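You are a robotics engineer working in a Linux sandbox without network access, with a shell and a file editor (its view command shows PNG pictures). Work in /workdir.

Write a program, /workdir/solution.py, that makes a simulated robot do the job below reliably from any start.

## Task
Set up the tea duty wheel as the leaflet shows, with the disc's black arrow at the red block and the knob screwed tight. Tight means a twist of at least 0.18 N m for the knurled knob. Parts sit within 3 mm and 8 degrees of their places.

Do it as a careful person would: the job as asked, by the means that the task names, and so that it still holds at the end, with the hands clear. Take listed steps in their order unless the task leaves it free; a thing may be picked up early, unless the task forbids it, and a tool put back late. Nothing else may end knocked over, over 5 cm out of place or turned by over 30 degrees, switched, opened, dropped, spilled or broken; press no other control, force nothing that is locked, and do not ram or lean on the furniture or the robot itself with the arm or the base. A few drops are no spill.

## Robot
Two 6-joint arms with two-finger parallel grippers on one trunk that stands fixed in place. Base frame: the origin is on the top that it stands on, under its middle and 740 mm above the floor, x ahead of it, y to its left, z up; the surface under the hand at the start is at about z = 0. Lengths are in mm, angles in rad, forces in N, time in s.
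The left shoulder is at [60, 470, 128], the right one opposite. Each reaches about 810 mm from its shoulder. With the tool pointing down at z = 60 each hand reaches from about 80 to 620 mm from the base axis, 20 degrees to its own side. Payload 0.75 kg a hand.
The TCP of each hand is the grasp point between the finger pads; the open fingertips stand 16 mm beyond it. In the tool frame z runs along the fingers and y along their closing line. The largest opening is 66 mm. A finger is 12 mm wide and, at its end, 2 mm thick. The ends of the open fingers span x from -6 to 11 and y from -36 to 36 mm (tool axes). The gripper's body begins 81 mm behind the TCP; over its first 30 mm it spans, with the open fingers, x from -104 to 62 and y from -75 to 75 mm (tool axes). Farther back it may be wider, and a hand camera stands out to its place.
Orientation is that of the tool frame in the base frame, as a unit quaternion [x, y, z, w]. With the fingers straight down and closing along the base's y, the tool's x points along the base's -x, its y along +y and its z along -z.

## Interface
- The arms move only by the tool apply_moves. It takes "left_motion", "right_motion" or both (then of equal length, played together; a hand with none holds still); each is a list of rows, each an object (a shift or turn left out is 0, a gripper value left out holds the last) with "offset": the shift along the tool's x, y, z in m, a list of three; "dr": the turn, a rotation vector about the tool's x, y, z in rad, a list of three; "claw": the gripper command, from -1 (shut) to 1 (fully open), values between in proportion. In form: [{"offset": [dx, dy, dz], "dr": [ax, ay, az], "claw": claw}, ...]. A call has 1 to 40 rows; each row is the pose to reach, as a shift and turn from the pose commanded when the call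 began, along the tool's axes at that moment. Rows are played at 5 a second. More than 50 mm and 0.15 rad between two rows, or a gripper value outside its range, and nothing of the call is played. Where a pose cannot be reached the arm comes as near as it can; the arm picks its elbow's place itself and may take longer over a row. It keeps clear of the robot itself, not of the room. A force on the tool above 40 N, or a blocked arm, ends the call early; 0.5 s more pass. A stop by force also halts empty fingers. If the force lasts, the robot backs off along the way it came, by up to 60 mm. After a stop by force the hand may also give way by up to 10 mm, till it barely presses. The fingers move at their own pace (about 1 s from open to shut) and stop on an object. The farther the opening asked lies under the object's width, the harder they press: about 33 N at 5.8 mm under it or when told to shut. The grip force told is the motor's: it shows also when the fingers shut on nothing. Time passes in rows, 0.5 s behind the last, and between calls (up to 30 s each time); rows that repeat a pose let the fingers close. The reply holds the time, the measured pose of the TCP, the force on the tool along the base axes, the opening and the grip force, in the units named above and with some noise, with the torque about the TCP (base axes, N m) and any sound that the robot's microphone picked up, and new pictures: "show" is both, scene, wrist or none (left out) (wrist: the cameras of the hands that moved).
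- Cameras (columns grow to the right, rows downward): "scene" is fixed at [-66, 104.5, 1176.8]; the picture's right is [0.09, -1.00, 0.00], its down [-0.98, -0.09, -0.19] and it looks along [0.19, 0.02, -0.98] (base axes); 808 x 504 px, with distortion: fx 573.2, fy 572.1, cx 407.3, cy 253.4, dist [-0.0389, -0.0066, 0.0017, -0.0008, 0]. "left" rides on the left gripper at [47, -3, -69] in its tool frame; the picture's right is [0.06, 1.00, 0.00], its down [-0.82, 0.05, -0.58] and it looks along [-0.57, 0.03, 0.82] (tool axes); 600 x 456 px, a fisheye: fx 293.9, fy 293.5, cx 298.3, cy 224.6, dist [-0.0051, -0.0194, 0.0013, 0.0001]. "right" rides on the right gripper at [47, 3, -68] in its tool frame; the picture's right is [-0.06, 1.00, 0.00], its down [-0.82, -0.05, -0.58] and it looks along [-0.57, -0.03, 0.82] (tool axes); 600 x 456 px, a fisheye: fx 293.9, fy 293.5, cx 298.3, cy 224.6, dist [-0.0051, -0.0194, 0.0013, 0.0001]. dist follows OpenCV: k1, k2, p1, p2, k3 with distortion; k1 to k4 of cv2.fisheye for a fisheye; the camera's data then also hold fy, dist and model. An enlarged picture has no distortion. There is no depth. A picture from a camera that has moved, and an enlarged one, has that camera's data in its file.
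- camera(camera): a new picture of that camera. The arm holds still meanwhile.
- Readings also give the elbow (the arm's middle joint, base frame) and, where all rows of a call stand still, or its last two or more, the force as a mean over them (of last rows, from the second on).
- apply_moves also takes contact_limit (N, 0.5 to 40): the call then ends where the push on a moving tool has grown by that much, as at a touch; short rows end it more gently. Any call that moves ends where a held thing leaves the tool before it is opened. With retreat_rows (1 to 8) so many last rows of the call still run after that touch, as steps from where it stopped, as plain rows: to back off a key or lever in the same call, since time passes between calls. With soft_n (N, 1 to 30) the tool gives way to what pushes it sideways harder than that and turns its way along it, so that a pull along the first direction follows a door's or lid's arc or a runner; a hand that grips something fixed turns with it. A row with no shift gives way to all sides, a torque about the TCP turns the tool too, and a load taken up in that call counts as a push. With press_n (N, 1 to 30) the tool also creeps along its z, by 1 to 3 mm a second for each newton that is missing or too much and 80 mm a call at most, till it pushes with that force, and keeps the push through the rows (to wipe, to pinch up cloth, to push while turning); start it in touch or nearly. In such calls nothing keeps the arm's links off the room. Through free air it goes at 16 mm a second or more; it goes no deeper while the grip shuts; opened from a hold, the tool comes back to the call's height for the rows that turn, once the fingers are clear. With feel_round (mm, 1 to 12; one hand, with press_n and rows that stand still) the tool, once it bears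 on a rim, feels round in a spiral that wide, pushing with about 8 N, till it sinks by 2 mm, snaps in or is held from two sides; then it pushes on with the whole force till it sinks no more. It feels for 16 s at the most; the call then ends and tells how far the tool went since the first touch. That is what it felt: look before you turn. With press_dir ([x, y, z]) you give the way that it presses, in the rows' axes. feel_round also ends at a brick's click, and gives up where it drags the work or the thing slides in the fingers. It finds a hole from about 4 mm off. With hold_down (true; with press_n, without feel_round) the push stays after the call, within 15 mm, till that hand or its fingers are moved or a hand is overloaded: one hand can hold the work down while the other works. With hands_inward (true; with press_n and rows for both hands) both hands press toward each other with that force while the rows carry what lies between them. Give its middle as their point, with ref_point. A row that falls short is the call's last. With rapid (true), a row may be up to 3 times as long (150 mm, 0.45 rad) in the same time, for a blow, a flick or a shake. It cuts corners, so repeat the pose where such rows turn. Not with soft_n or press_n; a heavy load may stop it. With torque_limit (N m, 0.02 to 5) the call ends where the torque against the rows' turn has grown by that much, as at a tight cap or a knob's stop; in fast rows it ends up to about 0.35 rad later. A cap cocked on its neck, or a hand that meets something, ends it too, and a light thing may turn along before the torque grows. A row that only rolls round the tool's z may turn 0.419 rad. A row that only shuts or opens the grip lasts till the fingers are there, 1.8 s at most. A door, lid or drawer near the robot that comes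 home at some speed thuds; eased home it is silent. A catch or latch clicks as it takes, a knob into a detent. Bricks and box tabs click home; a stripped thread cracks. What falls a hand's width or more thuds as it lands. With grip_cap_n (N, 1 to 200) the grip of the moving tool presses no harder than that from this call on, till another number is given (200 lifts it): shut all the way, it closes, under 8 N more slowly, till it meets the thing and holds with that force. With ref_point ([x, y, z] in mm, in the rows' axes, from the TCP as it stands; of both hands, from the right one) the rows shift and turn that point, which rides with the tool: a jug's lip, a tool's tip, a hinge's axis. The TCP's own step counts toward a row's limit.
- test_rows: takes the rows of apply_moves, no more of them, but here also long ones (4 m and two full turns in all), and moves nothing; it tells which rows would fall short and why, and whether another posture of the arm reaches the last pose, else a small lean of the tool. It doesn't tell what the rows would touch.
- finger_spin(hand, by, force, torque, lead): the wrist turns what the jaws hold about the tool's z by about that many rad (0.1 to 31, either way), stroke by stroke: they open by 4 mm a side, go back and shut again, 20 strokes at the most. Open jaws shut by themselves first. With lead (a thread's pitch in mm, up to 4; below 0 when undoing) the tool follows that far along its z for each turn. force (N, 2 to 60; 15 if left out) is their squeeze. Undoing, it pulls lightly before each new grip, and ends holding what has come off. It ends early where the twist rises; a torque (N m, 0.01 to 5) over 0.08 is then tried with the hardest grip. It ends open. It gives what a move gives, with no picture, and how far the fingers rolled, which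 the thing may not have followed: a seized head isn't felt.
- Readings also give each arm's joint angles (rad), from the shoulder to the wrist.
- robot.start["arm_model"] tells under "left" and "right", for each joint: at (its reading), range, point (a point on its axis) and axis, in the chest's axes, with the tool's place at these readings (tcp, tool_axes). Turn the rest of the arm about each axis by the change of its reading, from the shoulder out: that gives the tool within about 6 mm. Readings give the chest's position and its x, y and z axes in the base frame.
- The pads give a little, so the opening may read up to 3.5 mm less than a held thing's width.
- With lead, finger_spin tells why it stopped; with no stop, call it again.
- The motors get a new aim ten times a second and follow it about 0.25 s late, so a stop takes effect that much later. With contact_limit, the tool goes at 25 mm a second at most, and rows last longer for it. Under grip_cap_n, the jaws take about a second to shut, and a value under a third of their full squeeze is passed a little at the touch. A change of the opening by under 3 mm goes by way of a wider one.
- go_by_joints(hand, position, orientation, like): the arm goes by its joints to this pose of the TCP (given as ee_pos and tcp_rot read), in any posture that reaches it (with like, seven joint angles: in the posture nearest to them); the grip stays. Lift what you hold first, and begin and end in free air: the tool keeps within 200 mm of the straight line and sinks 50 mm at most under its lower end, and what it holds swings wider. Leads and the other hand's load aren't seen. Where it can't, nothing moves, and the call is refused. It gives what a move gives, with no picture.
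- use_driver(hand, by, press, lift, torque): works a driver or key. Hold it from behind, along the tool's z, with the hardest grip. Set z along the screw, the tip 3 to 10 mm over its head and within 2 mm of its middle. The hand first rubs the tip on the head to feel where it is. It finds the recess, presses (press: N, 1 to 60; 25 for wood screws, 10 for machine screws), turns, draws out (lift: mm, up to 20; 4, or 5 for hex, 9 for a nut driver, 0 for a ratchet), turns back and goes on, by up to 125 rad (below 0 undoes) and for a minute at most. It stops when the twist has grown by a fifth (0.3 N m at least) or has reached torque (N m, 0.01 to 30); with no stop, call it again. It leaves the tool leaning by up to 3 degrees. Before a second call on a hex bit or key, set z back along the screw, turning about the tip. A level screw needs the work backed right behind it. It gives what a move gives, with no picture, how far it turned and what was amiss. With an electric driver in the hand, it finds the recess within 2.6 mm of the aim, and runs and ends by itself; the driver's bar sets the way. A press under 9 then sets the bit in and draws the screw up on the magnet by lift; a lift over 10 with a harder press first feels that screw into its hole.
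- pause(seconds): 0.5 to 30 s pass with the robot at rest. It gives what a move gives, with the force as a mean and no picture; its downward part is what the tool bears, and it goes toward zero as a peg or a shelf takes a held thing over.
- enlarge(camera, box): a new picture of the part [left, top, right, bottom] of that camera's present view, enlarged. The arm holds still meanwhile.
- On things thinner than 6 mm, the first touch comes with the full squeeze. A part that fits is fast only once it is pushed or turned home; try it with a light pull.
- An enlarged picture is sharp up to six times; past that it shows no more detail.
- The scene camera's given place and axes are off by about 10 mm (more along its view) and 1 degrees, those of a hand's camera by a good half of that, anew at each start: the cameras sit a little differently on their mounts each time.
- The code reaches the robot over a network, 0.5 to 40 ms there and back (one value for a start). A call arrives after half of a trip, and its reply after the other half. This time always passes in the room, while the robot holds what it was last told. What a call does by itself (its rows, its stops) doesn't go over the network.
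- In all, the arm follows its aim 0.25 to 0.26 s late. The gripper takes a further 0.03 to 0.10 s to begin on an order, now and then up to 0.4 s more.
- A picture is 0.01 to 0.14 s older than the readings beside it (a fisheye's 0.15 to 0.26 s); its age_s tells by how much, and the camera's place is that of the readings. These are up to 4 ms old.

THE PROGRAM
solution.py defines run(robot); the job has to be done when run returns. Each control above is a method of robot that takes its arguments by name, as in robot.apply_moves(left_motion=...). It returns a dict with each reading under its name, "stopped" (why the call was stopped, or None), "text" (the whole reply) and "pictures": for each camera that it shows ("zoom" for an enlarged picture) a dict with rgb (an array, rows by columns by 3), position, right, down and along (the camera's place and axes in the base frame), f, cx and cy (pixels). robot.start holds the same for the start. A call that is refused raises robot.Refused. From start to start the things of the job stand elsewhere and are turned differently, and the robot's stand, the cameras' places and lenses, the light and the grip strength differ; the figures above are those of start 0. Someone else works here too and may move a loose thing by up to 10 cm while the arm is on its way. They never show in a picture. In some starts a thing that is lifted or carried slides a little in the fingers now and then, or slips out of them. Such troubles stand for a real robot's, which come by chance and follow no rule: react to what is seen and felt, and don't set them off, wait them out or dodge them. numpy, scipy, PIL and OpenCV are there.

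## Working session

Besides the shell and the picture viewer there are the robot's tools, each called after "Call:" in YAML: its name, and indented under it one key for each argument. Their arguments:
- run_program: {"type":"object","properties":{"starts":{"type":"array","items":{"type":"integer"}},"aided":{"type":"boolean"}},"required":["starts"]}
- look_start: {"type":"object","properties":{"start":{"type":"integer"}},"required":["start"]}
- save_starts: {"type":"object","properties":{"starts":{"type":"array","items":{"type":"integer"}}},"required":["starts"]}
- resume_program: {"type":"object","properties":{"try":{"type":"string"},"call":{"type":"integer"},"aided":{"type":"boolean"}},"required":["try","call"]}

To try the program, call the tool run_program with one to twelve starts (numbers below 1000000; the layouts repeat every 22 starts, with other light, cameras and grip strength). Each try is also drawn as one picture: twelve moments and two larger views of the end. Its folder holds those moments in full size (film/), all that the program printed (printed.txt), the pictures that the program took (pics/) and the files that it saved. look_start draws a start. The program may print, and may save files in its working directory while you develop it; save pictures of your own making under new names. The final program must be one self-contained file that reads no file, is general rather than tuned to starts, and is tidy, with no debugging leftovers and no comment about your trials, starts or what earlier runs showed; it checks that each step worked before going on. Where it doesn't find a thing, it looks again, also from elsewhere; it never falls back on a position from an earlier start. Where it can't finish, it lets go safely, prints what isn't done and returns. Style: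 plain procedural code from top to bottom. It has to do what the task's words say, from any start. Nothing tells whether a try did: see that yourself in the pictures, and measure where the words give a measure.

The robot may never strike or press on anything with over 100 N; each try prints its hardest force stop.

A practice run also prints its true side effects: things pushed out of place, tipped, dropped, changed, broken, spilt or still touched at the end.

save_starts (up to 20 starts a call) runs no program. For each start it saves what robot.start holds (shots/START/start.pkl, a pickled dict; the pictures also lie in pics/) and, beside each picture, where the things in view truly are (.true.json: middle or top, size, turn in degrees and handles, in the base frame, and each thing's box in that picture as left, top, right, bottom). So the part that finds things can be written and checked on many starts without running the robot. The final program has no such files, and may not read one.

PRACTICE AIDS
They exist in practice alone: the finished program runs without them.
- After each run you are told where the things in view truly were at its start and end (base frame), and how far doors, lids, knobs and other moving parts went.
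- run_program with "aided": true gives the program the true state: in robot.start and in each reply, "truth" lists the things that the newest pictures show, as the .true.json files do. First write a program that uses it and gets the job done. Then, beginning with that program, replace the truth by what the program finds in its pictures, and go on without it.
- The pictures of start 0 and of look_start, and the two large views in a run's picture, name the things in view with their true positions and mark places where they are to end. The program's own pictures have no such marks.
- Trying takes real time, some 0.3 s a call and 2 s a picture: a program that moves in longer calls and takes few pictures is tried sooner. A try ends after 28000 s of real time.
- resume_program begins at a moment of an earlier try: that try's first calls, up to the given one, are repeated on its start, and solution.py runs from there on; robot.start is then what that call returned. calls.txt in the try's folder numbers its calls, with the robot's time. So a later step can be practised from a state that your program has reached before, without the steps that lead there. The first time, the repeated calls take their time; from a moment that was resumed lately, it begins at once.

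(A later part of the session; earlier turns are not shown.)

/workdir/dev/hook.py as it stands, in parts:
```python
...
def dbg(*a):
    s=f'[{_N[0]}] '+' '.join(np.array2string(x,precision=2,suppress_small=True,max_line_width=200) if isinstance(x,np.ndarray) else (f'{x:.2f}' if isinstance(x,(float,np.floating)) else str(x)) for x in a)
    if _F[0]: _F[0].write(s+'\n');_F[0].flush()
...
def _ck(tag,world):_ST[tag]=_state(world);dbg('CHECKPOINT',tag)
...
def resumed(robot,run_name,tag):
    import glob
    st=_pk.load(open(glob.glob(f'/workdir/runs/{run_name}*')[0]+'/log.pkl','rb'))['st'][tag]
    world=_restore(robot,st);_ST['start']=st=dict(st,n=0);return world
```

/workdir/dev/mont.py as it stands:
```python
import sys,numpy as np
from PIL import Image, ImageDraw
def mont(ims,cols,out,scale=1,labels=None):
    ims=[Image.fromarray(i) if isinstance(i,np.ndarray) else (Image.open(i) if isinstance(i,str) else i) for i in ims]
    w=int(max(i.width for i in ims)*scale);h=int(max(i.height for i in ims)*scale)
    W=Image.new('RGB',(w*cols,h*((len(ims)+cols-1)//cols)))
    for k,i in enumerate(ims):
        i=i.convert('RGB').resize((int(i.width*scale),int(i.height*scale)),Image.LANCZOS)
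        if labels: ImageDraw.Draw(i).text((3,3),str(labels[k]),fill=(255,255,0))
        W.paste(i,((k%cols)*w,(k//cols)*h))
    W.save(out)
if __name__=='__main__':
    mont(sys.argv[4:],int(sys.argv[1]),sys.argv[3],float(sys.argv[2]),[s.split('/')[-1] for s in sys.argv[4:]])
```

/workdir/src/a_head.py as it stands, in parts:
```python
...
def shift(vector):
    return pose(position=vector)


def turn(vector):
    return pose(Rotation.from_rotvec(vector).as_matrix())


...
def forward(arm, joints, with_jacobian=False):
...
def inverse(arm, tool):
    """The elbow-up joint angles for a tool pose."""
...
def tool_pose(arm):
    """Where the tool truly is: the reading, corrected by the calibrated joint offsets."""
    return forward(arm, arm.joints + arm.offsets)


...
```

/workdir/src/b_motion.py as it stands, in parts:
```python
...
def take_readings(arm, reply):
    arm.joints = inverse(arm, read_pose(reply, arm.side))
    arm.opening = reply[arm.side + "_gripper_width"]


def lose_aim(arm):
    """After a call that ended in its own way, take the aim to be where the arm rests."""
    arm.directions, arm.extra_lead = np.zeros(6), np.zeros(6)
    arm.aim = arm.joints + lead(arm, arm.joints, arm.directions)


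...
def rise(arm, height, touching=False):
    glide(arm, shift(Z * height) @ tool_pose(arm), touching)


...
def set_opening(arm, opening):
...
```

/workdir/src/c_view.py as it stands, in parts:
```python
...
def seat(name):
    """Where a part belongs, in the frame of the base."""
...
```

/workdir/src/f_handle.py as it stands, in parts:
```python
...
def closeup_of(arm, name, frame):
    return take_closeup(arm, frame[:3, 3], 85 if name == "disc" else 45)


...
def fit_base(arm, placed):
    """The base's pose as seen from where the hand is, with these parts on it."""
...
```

```bash
cd /workdir; d=$(ls -d runs/* | tail -1); echo $d; cut -c1-700 $d/dbg.txt | head -120; head -3 runs/013_start2/calls.txt; tail -2 runs/013_start2/calls.txt
```

```text
runs/014_start2
[1] [ 290.69 -399.49  293.53] -0.04 None [0.0, -0.02, -0.01] [0.5, -0.5, 0.1] []
[2] STOPPED finger_spin the jaws are shut, and hold nothing
[2] [ 290.59 -399.99  293.53] -0.05 the jaws are shut, and hold nothing [-0.11, 0.09, -0.01] [1.6, 1.0, 1.3] ['fingers rolled: 0.0', 'strokes: 0', 'stopped: the jaws are shut, and hold nothing']
[5] STOPPED finger_spin the jaws are shut, and hold nothing
[5] [ 290.59 -399.99  293.54] -0.05 the jaws are shut, and hold nothing [-0.09, 0.09, -0.03] [1.6, -0.2, 1.1] ['fingers rolled: 0.0', 'strokes: 0', 'stopped: the jaws are shut, and hold nothing']
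[8] STOPPED finger_spin the jaws are shut, and hold nothing
[8] [ 290.6  -399.98  293.55] -0.05 the jaws are shut, and hold nothing [-0.1, 0.08, -0.04] [1.7, 0.3, 0.9] ['fingers rolled: 0.0', 'strokes: 0', 'stopped: the jaws are shut, and hold nothing']
[11] STOPPED finger_spin the jaws are shut, and hold nothing
[11] [ 290.6  -399.99  293.65] -0.05 the jaws are shut, and hold nothing [-0.07, 0.06, 0.02] [0.7, 1.2, 1.0] ['fingers rolled: 0.0', 'strokes: 0', 'stopped: the jaws are shut, and hold nothing']
[13] ['stopped', 'text', 'time', 'left_ee_pos', 'left_tcp_rot', 'left_ft_force', 'left_mean force', 'left_wrist_torque', 'left_gripper_width', 'left_gripper_force', 'left_joint angles', 'left_elbow', 'right_ee_pos', 'right_tcp_rot', 'right_ft_force', 'right_mean force', 'right_wrist_torque', 'right_gripper_width', 'right_gripper_force', 'right_joint angles', 'right_elbow', 'chest position', 'chest axes', 'fingers rolled', 'strokes', 'pictures']
1 0.1 s test_rows
2 3.5 s apply_moves
3 3.5 s test_rows
1109 1371.2 s apply_moves
1110 1372.8 s apply_moves
```

View /tmp/o.png

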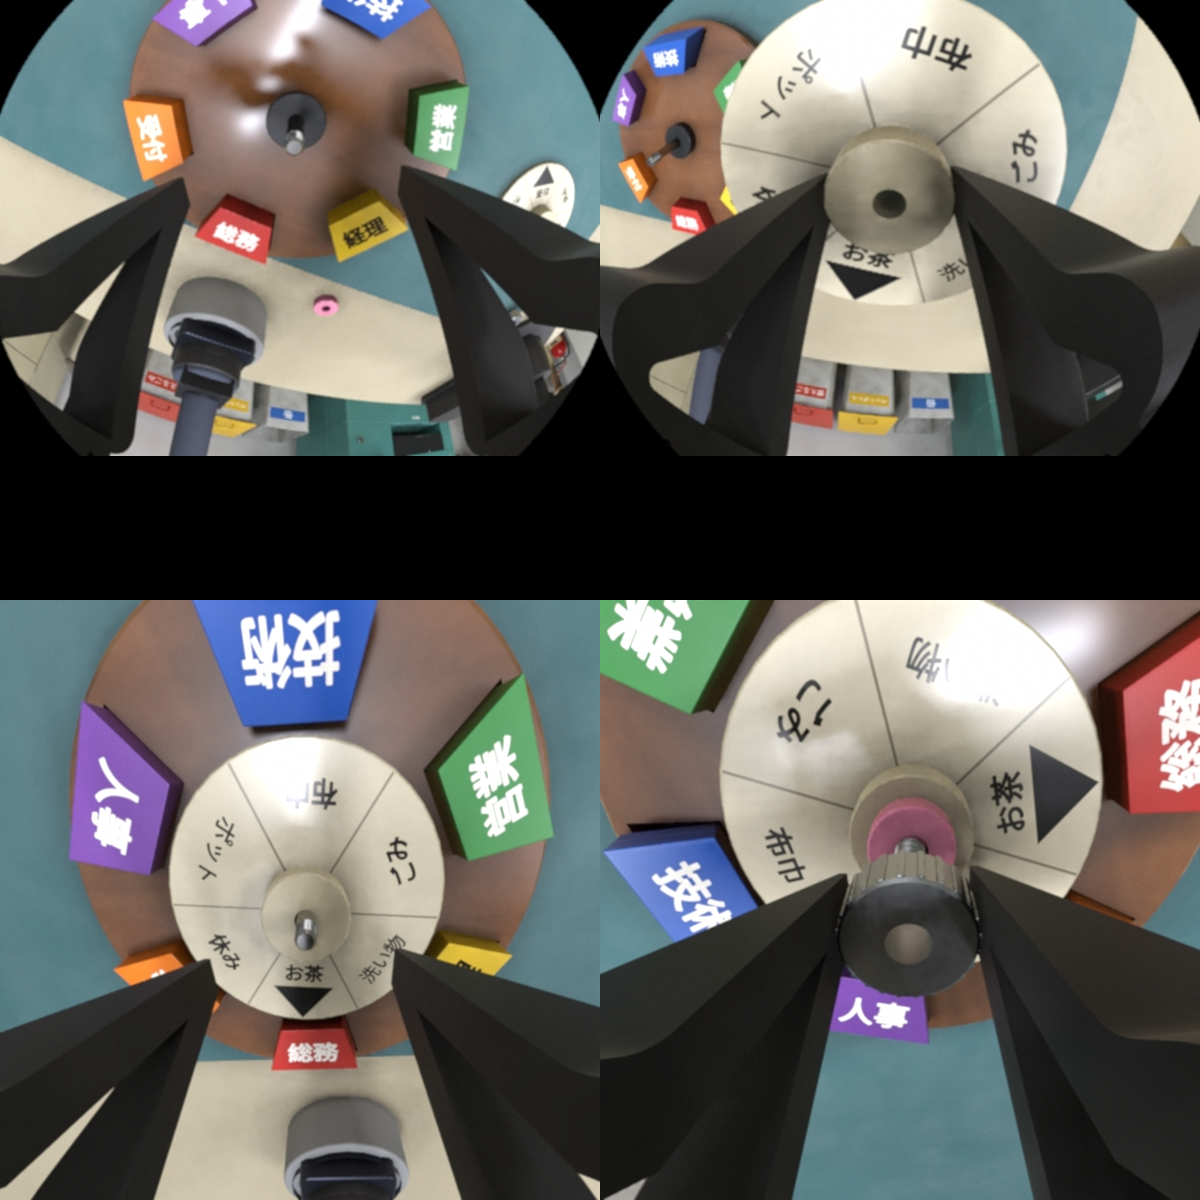

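Call:
resume_program:
  try: "013_start2"
  call: 1110

```text
start 2: the program ran to its end; ended at 1613 s after 16 calls; force stops 0; side effects: none; picture: runs/015_start2/film.png
truly, at the start (base frame, mm): wheel base middle [215.0, 20.0, 43.0], turned -90.0 degrees; red name block middle [230.0, 185.0, 23.0], turned -82.0 degrees; yellow name block middle [180.0, 255.0, 23.0], turned 89.0 degrees; green name block middle [303.0, 209.0, 23.0], turned 38.0 degrees; blue name block middle [132.0, 170.0, 23.0], turned 75.0 degrees; purple name block middle [320.0, 386.0, 23.0], turned 29.0 degrees; orange name block middle [156.0, 335.0, 23.0], turned -80.0 degrees; black spacer middle [10.0, -169.0, 5.0], turned -142.0 degrees; duty disc middle [250.0, -210.0, 19.0], turned 131.0 degrees; pink washer middle [64.0, -89.0, 5.0], turned 170.0 degrees; knurled knob middle [142.0, -323.0, 19.0], turned 93.0 degrees; teal work board middle [270.0, 20.0, 5.0], turned -90.0 degrees; tea duty wheel leaflet middle [543.0, 420.0, 133.0], turned -90.0 degrees
truly, at the end (base frame, mm): wheel base middle [215.0, 18.0, 43.0], turned -90.0 degrees; red name block middle [136.0, 19.0, 30.0], turned -90.0 degrees; yellow name block middle [176.0, -50.0, 30.0], turned -31.0 degrees; green name block middle [254.0, -51.0, 30.0], turned 29.0 degrees; blue name block middle [294.0, 18.0, 33.0], turned 90.0 degrees; purple name block middle [255.0, 85.0, 30.0], turned 150.0 degrees; orange name block middle [177.0, 87.0, 30.0], turned -150.0 degrees; black spacer middle [215.0, 18.0, 31.0], turned -154.0 degrees; duty disc middle [215.0, 18.0, 45.0], turned -95.0 degrees; pink washer middle [215.0, 18.0, 59.0], turned 147.0 degrees; knurled knob middle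 [215.0, 18.0, 74.0], turned -151.0 degrees; teal work board middle [270.0, 20.0, 5.0], turned -90.0 degrees; tea duty wheel leaflet middle [543.0, 420.0, 133.0], turned -90.0 degrees
calls 16 wall 227 cpu 1
```

```bash
cd /workdir; d=$(ls -d runs/* | tail -1); echo $d; cut -c1-500 $d/dbg.txt | head -120
```

```text
runs/015_start2
[1] [220.26  17.82  91.14] -0.03 None [-0.25, -0.1, -0.02] [-0.1, 1.3, 8.4] []
[2] STOPPED finger_spin the arm has no room for the strokes
[2] [220.38  18.72  90.34] 3.00 the arm has no room for the strokes [0.25, -0.02, 0.03] [-0.5, -4.5, 0.2] ['fingers rolled: 4.276', 'strokes: 6', 'stopped: the arm has no room for the strokes']
[5] [220.15  16.94  89.45] 2.61 None [-0.07, 0.05, 0.06] [0.9, 0.8, 0.2] ['fingers rolled: 9.076', 'strokes: 5']
[8] STOPPED finger_spin the arm has no room for the strokes
[8] [220.46  16.37  85.57] 2.57 the arm has no room for the strokes [0.19, -0.16, 0.04] [-0.2, 1.8, 0.3] ['fingers rolled: 3.875', 'strokes: 4', 'stopped: the arm has no room for the strokes']
[11] [219.68  17.28  80.95] 2.61 None [0.18, 0.01, 0.0] [-3.1, -8.8, -1.7] ['fingers rolled: 6.58', 'strokes: 5']
[13] ['stopped', 'text', 'time', 'left_ee_pos', 'left_tcp_rot', 'left_ft_force', 'left_mean force', 'left_wrist_torque', 'left_gripper_width', 'left_gripper_force', 'left_joint angles', 'left_elbow', 'right_ee_pos', 'right_tcp_rot', 'right_ft_force', 'right_mean force', 'right_wrist_torque', 'right_gripper_width', 'right_gripper_force', 'right_joint angles', 'right_elbow', 'chest position', 'chest axes', 'fingers rolled', 'strokes', 'pictures']
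```

```bash
cd /workdir; cat > /tmp/body.py <<'E'
def BODY(robot):
    world=resumed(robot,'013','knob_on');arm=world.active
    def rep(tag,r):
        take_readings(arm,r);dbg(tag,tool_pose(arm)[:3,3],'q',arm.joints[5],'aim',arm.aim[5],arm.opening,r['stopped'],r['right_wrist_torque'],r['right_ft_force'],[l for l in r['text'].split('\n') if not l.startswith(('left_','right_','chest','time','right joints'))])
    def roll(by,step,sink=0,**k):
        n=int(abs(by)/step)+1
        rows=[{'dr':[0,0,by*(i+1)/n],'offset':[0,0,sink*(i+1)/n/1000]} for i in range(n)]
        r=robot.apply_moves(right_motion=rows+rows[-1:],**k)
        arm.aim=inverse(arm,forward(arm,arm.aim)@turn(Z*by)@shift(Z*sink));rep('roll %.2f'%by,r)
        if r['stopped']:lose_aim(arm)
        return r
    dbg(arm.joint_axes[5],arm.tool_at[:3,2])
    s=np.sign(arm.joint_axes[5]@arm.tool_at[:3,2]);total=0
    for k in range(9):
        by=2.7-s*arm.joints[5];q=arm.joints[5]
        if total<27:r=roll(by,.35,by/5,torque_limit=.15)
        else:
            r=roll(by,.14,by/5,torque_limit=.1)
        total+=abs(arm.joints[5]-q);dbg('total',total)
        if r['stopped'] and total>20:break
        set_opening(arm,34);roll(-2.7-s*arm.joints[5],.4);set_opening(arm,0)
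    _ck('snug',world)
    for k in range(8):
        roll(.05,.03)
    set_opening(arm,36);lose_aim(arm);arm.holding=None;rise(arm,50);fit_base(arm,world.placed)
E
./mk /tmp/body.py
```

```text
(no output)
```

Call:
resume_program:
  try: "013_start2"
  call: 1110

```text
start 2: the program ran to its end; ended at 1472 s after 41 calls; force stops 0; side effects: none; picture: runs/016_start2/film.png
truly, at the start (base frame, mm): wheel base middle [215.0, 20.0, 43.0], turned -90.0 degrees; red name block middle [230.0, 185.0, 23.0], turned -82.0 degrees; yellow name block middle [180.0, 255.0, 23.0], turned 89.0 degrees; green name block middle [303.0, 209.0, 23.0], turned 38.0 degrees; blue name block middle [132.0, 170.0, 23.0], turned 75.0 degrees; purple name block middle [320.0, 386.0, 23.0], turned 29.0 degrees; orange name block middle [156.0, 335.0, 23.0], turned -80.0 degrees; black spacer middle [10.0, -169.0, 5.0], turned -142.0 degrees; duty disc middle [250.0, -210.0, 19.0], turned 131.0 degrees; pink washer middle [64.0, -89.0, 5.0], turned 170.0 degrees; knurled knob middle [142.0, -323.0, 19.0], turned 93.0 degrees; teal work board middle [270.0, 20.0, 5.0], turned -90.0 degrees; tea duty wheel leaflet middle [543.0, 420.0, 133.0], turned -90.0 degrees
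truly, at the end (base frame, mm): wheel base middle [215.0, 18.0, 43.0], turned -90.0 degrees; red name block middle [136.0, 19.0, 30.0], turned -90.0 degrees; yellow name block middle [176.0, -50.0, 30.0], turned -31.0 degrees; green name block middle [254.0, -51.0, 30.0], turned 30.0 degrees; blue name block middle [294.0, 18.0, 33.0], turned 90.0 degrees; purple name block middle [255.0, 85.0, 30.0], turned 150.0 degrees; orange name block middle [177.0, 87.0, 30.0], turned -150.0 degrees; duty disc middle [215.0, 18.0, 45.0], turned -97.0 degrees; pink washer middle [215.0, 17.0, 58.0], turned -168.0 degrees; knurled knob middle [215.0, 18.0, 71.0], turned 100.0 degrees; teal work board middle [270.0, 20.0, 5.0], turned -90.0 degrees; tea duty wheel leaflet middle [543.0, 420.0, 133.0], turned -90.0 degrees
calls 41 wall 110 cpu 1
```

```bash
cd /workdir; d=$(ls -d runs/* | tail -1); echo $d; cut -c1-300 $d/dbg.txt | head -120
```

```text
runs/016_start2
[0] [-0.01 -0.02 -1.  ] [-0.01 -0.02 -1.  ]
[1] roll 2.72 [220.48  18.14  90.16] q 2.69 aim 2.69 23.90 None [-0.08, -0.02, 0.03] [-0.2, 0.8, 6.9] []
[1] total 2.71
[3] roll -5.39 [221.28  17.54  86.15] q -2.69 aim -2.69 34.10 None [-0.01, -0.05, -0.06] [0.0, 1.5, 1.4] []
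[5] roll 5.39 [220.39  17.76  84.86] q 2.69 aim 2.70 24.80 None [0.21, -0.01, 0.04] [-1.4, -3.8, 0.9] []
[5] total 8.10
[7] roll -5.40 [221.58  16.75  83.34] q -2.69 aim -2.70 33.80 None [0.03, 0.0, 0.0] [0.8, 2.3, 1.1] []
[9] roll 5.40 [220.48  17.17  82.36] q 2.69 aim 2.70 23.90 None [-0.02, -0.02, 0.02] [-0.3, -1.5, 1.3] []
[9] total 13.49
[11] roll -5.40 [221.18  16.57  81.25] q -2.70 aim -2.70 33.80 None [-0.19, -0.02, -0.01] [0.9, 0.8, -0.2] []
[13] roll 5.40 [220.47  16.08  80.25] q 2.69 aim 2.70 24.80 None [-0.15, 0.07, 0.05] [0.4, 0.6, 2.0] []
[13] total 18.88
[15] roll -5.40 [220.98  16.27  80.15] q -2.69 aim -2.70 33.80 None [-0.23, 0.02, 0.02] [1.1, 6.6, 0.7] []
[17] roll 5.39 [220.18  16.18  79.65] q 2.69 aim 2.70 23.90 None [0.19, -0.09, 0.05] [-2.3, -6.3, 0.0] []
[17] total 24.26
[19] roll -5.39 [220.67  15.58  79.45] q -2.69 aim -2.69 33.80 None [0.02, -0.07, -0.02] [-1.0, -5.2, -2.1] []
[21] roll 5.39 [220.09  16.99  78.76] q 2.69 aim 2.70 24.80 None [0.21, -0.14, 0.05] [-2.0, -6.6, 0.2] []
[21] total 29.64
[23] roll -5.39 [220.38  16.18  77.75] q -2.69 aim -2.69 33.80 None [-0.04, -0.06, 0.0] [-1.4, -1.5, 0.6] []
[25] roll 5.39 [220.09  16.6   77.06] q 2.69 aim 2.70 23.90 None [0.14, -0.03, 0.04] [-0.4, -1.2, -0.6] []
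[25] total 35.01
[27] roll -5.39 [220.69  16.29  76.85] q -2.69 aim -2.69 33.80 None [-0.04, -0.03, 0.03] [0.6, 2.3, 1.3] []
[29] STOPPED apply_moves stopped in row 23 (right hand): the torque grew by the amount asked; the commanded pose is now the measured one
[29] roll 5.39 [220.4   17.1   76.36] q 0.36 aim 2.70 24.80 stopped in row 23 (right hand): the torque grew by the amount asked; the commanded pose is now the measured one [-0.26, -0.01, -0.11] [1.8, 3.6, 3.1] ['stopped in row 23 (right hand): the torque grew by the amount asked; the commanded pose 
[29] total 38.06
[29] CHECKPOINT snug
[30] roll 0.05 [220.4   17.1   76.46] q 0.37 aim 0.41 24.80 None [0.23, 0.02, 0.11] [-1.0, -5.7, 0.1] []
[31] roll 0.05 [220.4   17.1   76.36] q 0.42 aim 0.46 24.80 None [-0.2, 0.12, 0.22] [2.5, 4.6, 4.1] []
[32] roll 0.05 [220.19  16.9   76.46] q 0.47 aim 0.51 24.80 None [-0.2, 0.02, 0.14] [1.8, 4.3, 2.2] []
[33] roll 0.05 [220.4   17.1   76.36] q 0.52 aim 0.56 24.80 None [-0.16, 0.03, 0.17] [2.6, 4.6, 1.1] []
[34] roll 0.05 [220.09  16.9   76.35] q 0.57 aim 0.61 24.80 None [-0.21, 0.03, 0.13] [3.0, 8.9, 5.2] []
[35] roll 0.05 [220.09  16.9   76.46] q 0.63 aim 0.66 24.50 None [0.19, -0.09, 0.04] [-2.2, -5.2, 0.4] []
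[36] roll 0.05 [220.29  17.    76.35] q 0.68 aim 0.71 24.20 None [-0.19, 0.02, 0.13] [1.5, 4.2, 1.9] []
[37] roll 0.05 [220.09  17.    76.35] q 0.73 aim 0.76 23.90 None [-0.19, 0.07, 0.07] [1.6, 3.5, 2.1] []
[41]   base [219.75  16.17  26.16] 178.92 0.11 share 0.75 110
```

```bash
cd /workdir; ls runs/016_start2; cat runs/016_start2/printed.txt | head; cat > /tmp/body.py <<'E'
def BODY(robot):
    world=resumed(robot,'016','snug');arm=world.active
    arm.aim=arm.joints.copy()
    def rep(tag,r):
        take_readings(arm,r);T=[robot.pause(seconds=.5)['right_wrist_torque'][2] for _ in range(3)]
        dbg(tag,tool_pose(arm)[:3,3],'q %.3f lag %.3f'%(arm.joints[5],arm.aim[5]-arm.joints[5]),arm.opening,r['right_gripper_force'],r['stopped'],r['right_wrist_torque'][2],T,[l for l in r['text'].split('\n') if not l.startswith(('left_','right_','chest','time','right joints'))])
    def roll(by,step,sink=0,**k):
        n=int(abs(by)/step)+1
        rows=[{'dr':[0,0,by*(i+1)/n],'offset':[0,0,sink*(i+1)/n/1000]} for i in range(n)]
        r=robot.apply_moves(right_motion=rows+rows[-1:],**k)
        arm.aim=inverse(arm,forward(arm,arm.aim)@turn(Z*by)@shift(Z*sink));rep('roll %.2f'%by,r)
        if r['stopped']:lose_aim(arm)
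        return r
    closeup_of(arm,'knob',world.base@seat('knob'))
    for k in range(8):
        roll(.1,.03)
        if k%2:closeup_of(arm,'knob',world.base@seat('knob'))
    r=robot.finger_spin(hand='right',by=1.5,force=60,torque=0.3,lead=1.25);take_readings(arm,r);arm.aim=arm.joints.copy();rep('spin',r)
    closeup_of(arm,'knob',world.base@seat('knob'))
    set_opening(arm,0)
    for k in range(8):roll(-.03,.03)
    set_opening(arm,36);lose_aim(arm);arm.holding=None;rise(arm,50)
E
./mk /tmp/body.py
```

```text
calls.txt
dbg.txt
film
film.png
log.pkl
pics
printed.txt
solution.py
calls 41 wall 110 cpu 1
```

Call:
resume_program:
  try: "016_start2"
  call: 1139

```text
start 2: the program ran to its end; ended at 1551 s after 83 calls; force stops 0; side effects: none; picture: runs/017_start2/film.png
truly, at the start (base frame, mm): wheel base middle [215.0, 20.0, 43.0], turned -90.0 degrees; red name block middle [230.0, 185.0, 23.0], turned -82.0 degrees; yellow name block middle [180.0, 255.0, 23.0], turned 89.0 degrees; green name block middle [303.0, 209.0, 23.0], turned 38.0 degrees; blue name block middle [132.0, 170.0, 23.0], turned 75.0 degrees; purple name block middle [320.0, 386.0, 23.0], turned 29.0 degrees; orange name block middle [156.0, 335.0, 23.0], turned -80.0 degrees; black spacer middle [10.0, -169.0, 5.0], turned -142.0 degrees; duty disc middle [250.0, -210.0, 19.0], turned 131.0 degrees; pink washer middle [64.0, -89.0, 5.0], turned 170.0 degrees; knurled knob middle [142.0, -323.0, 19.0], turned 93.0 degrees; teal work board middle [270.0, 20.0, 5.0], turned -90.0 degrees; tea duty wheel leaflet middle [543.0, 420.0, 133.0], turned -90.0 degrees
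truly, at the end (base frame, mm): wheel base middle [214.0, 5.0, 43.0], turned -90.0 degrees; red name block middle [134.0, 5.0, 30.0], turned -89.0 degrees; yellow name block middle [175.0, -63.0, 30.0], turned -29.0 degrees; green name block middle [253.0, -63.0, 30.0], turned 31.0 degrees; blue name block middle [292.0, 7.0, 33.0], turned 90.0 degrees; purple name block middle [252.0, 73.0, 30.0], turned 150.0 degrees; orange name block middle [174.0, 74.0, 30.0], turned -149.0 degrees; duty disc middle [214.0, 6.0, 45.0], turned -98.0 degrees; pink washer middle [214.0, 5.0, 58.0], turned -169.0 degrees; knurled knob middle [214.0, 5.0, 71.0], turned 89.0 degrees; teal work board middle [270.0, 19.0, 5.0], turned -90.0 degrees; tea duty wheel leaflet middle [543.0, 420.0, 133.0], turned -90.0 degrees
calls 83 wall 98 cpu 1
```

```bash
cd /workdir; d=$(ls -d runs/* | tail -1); echo $d; cut -c1-300 $d/dbg.txt | head -120; ./py dev/mont.py 3 .7 /tmp/o.png $d/pics/*zoom.png
```

```text
runs/017_start2
[6] roll 0.10 [220.09  17.2   76.66] q 0.421 lag 0.037 24.80 24.20 None 0.14 [0.11, 0.06, 0.11] []
[10] roll 0.10 [220.5   17.49  76.55] q 0.521 lag 0.038 24.80 24.60 None 0.14 [0.09, 0.09, 0.11] []
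[16] roll 0.10 [220.5   17.39  76.55] q 0.623 lag 0.036 24.50 24.00 None 0.13 [0.09, 0.1, 0.06] []
[20] roll 0.10 [220.7   17.4   76.56] q 0.728 lag 0.031 24.20 24.60 None 0.05 [0.05, 0.03, 0.03] []
[26] roll 0.10 [220.6   17.29  76.65] q 0.826 lag 0.033 23.90 24.10 None 0.16 [0.07, 0.06, 0.06] []
[30] roll 0.10 [220.6   17.2   76.66] q 0.907 lag 0.052 23.90 23.60 None 0.25 [0.2, 0.17, 0.17] []
[36] roll 0.10 [220.09  17.    76.65] q 0.995 lag 0.064 23.90 23.70 None 0.41 [0.34, 0.25, 0.25] []
[40] roll 0.10 [219.49  16.7   76.55] q 1.099 lag 0.059 24.20 24.20 None 0.39 [0.29, 0.26, 0.22] []
[46] spin [221.92  26.95  79.4 ] q 2.628 lag 0.000 38.10 0.00 None -0.02 [0.01, 0.01, 0.01] ['fingers rolled: 1.501', 'strokes: 2']
[53] roll -0.03 [216.15  29.7   77.91] q 2.608 lag -0.010 0.00 18.70 None -0.01 [-0.03, -0.04, -0.05] []
[57] roll -0.03 [215.95  29.61  77.92] q 2.578 lag -0.010 0.00 18.90 None -0.07 [-0.01, -0.07, -0.05] []
[61] roll -0.03 [215.75  29.61  78.11] q 2.550 lag -0.012 0.00 19.20 None -0.04 [-0.05, -0.06, -0.04] []
[65] roll -0.03 [215.45  29.51  78.21] q 2.519 lag -0.011 0.00 18.70 None -0.05 [-0.05, -0.04, -0.04] []
[69] roll -0.03 [215.25  29.51  78.22] q 2.488 lag -0.010 0.00 18.80 None -0.06 [-0.04, -0.07, 0.0] []
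[73] roll -0.03 [214.94  29.41  78.31] q 2.458 lag -0.010 0.00 18.90 None -0.06 [-0.01, -0.02, -0.03] []
[77] roll -0.03 [214.64  29.42  78.31] q 2.430 lag -0.012 0.00 18.70 None -0.08 [-0.05, 0.01, -0.07] []
[81] roll -0.03 [214.44  29.42  78.32] q 2.398 lag -0.011 0.00 18.70 None -0.07 [-0.03, -0.02, -0.01] []
```

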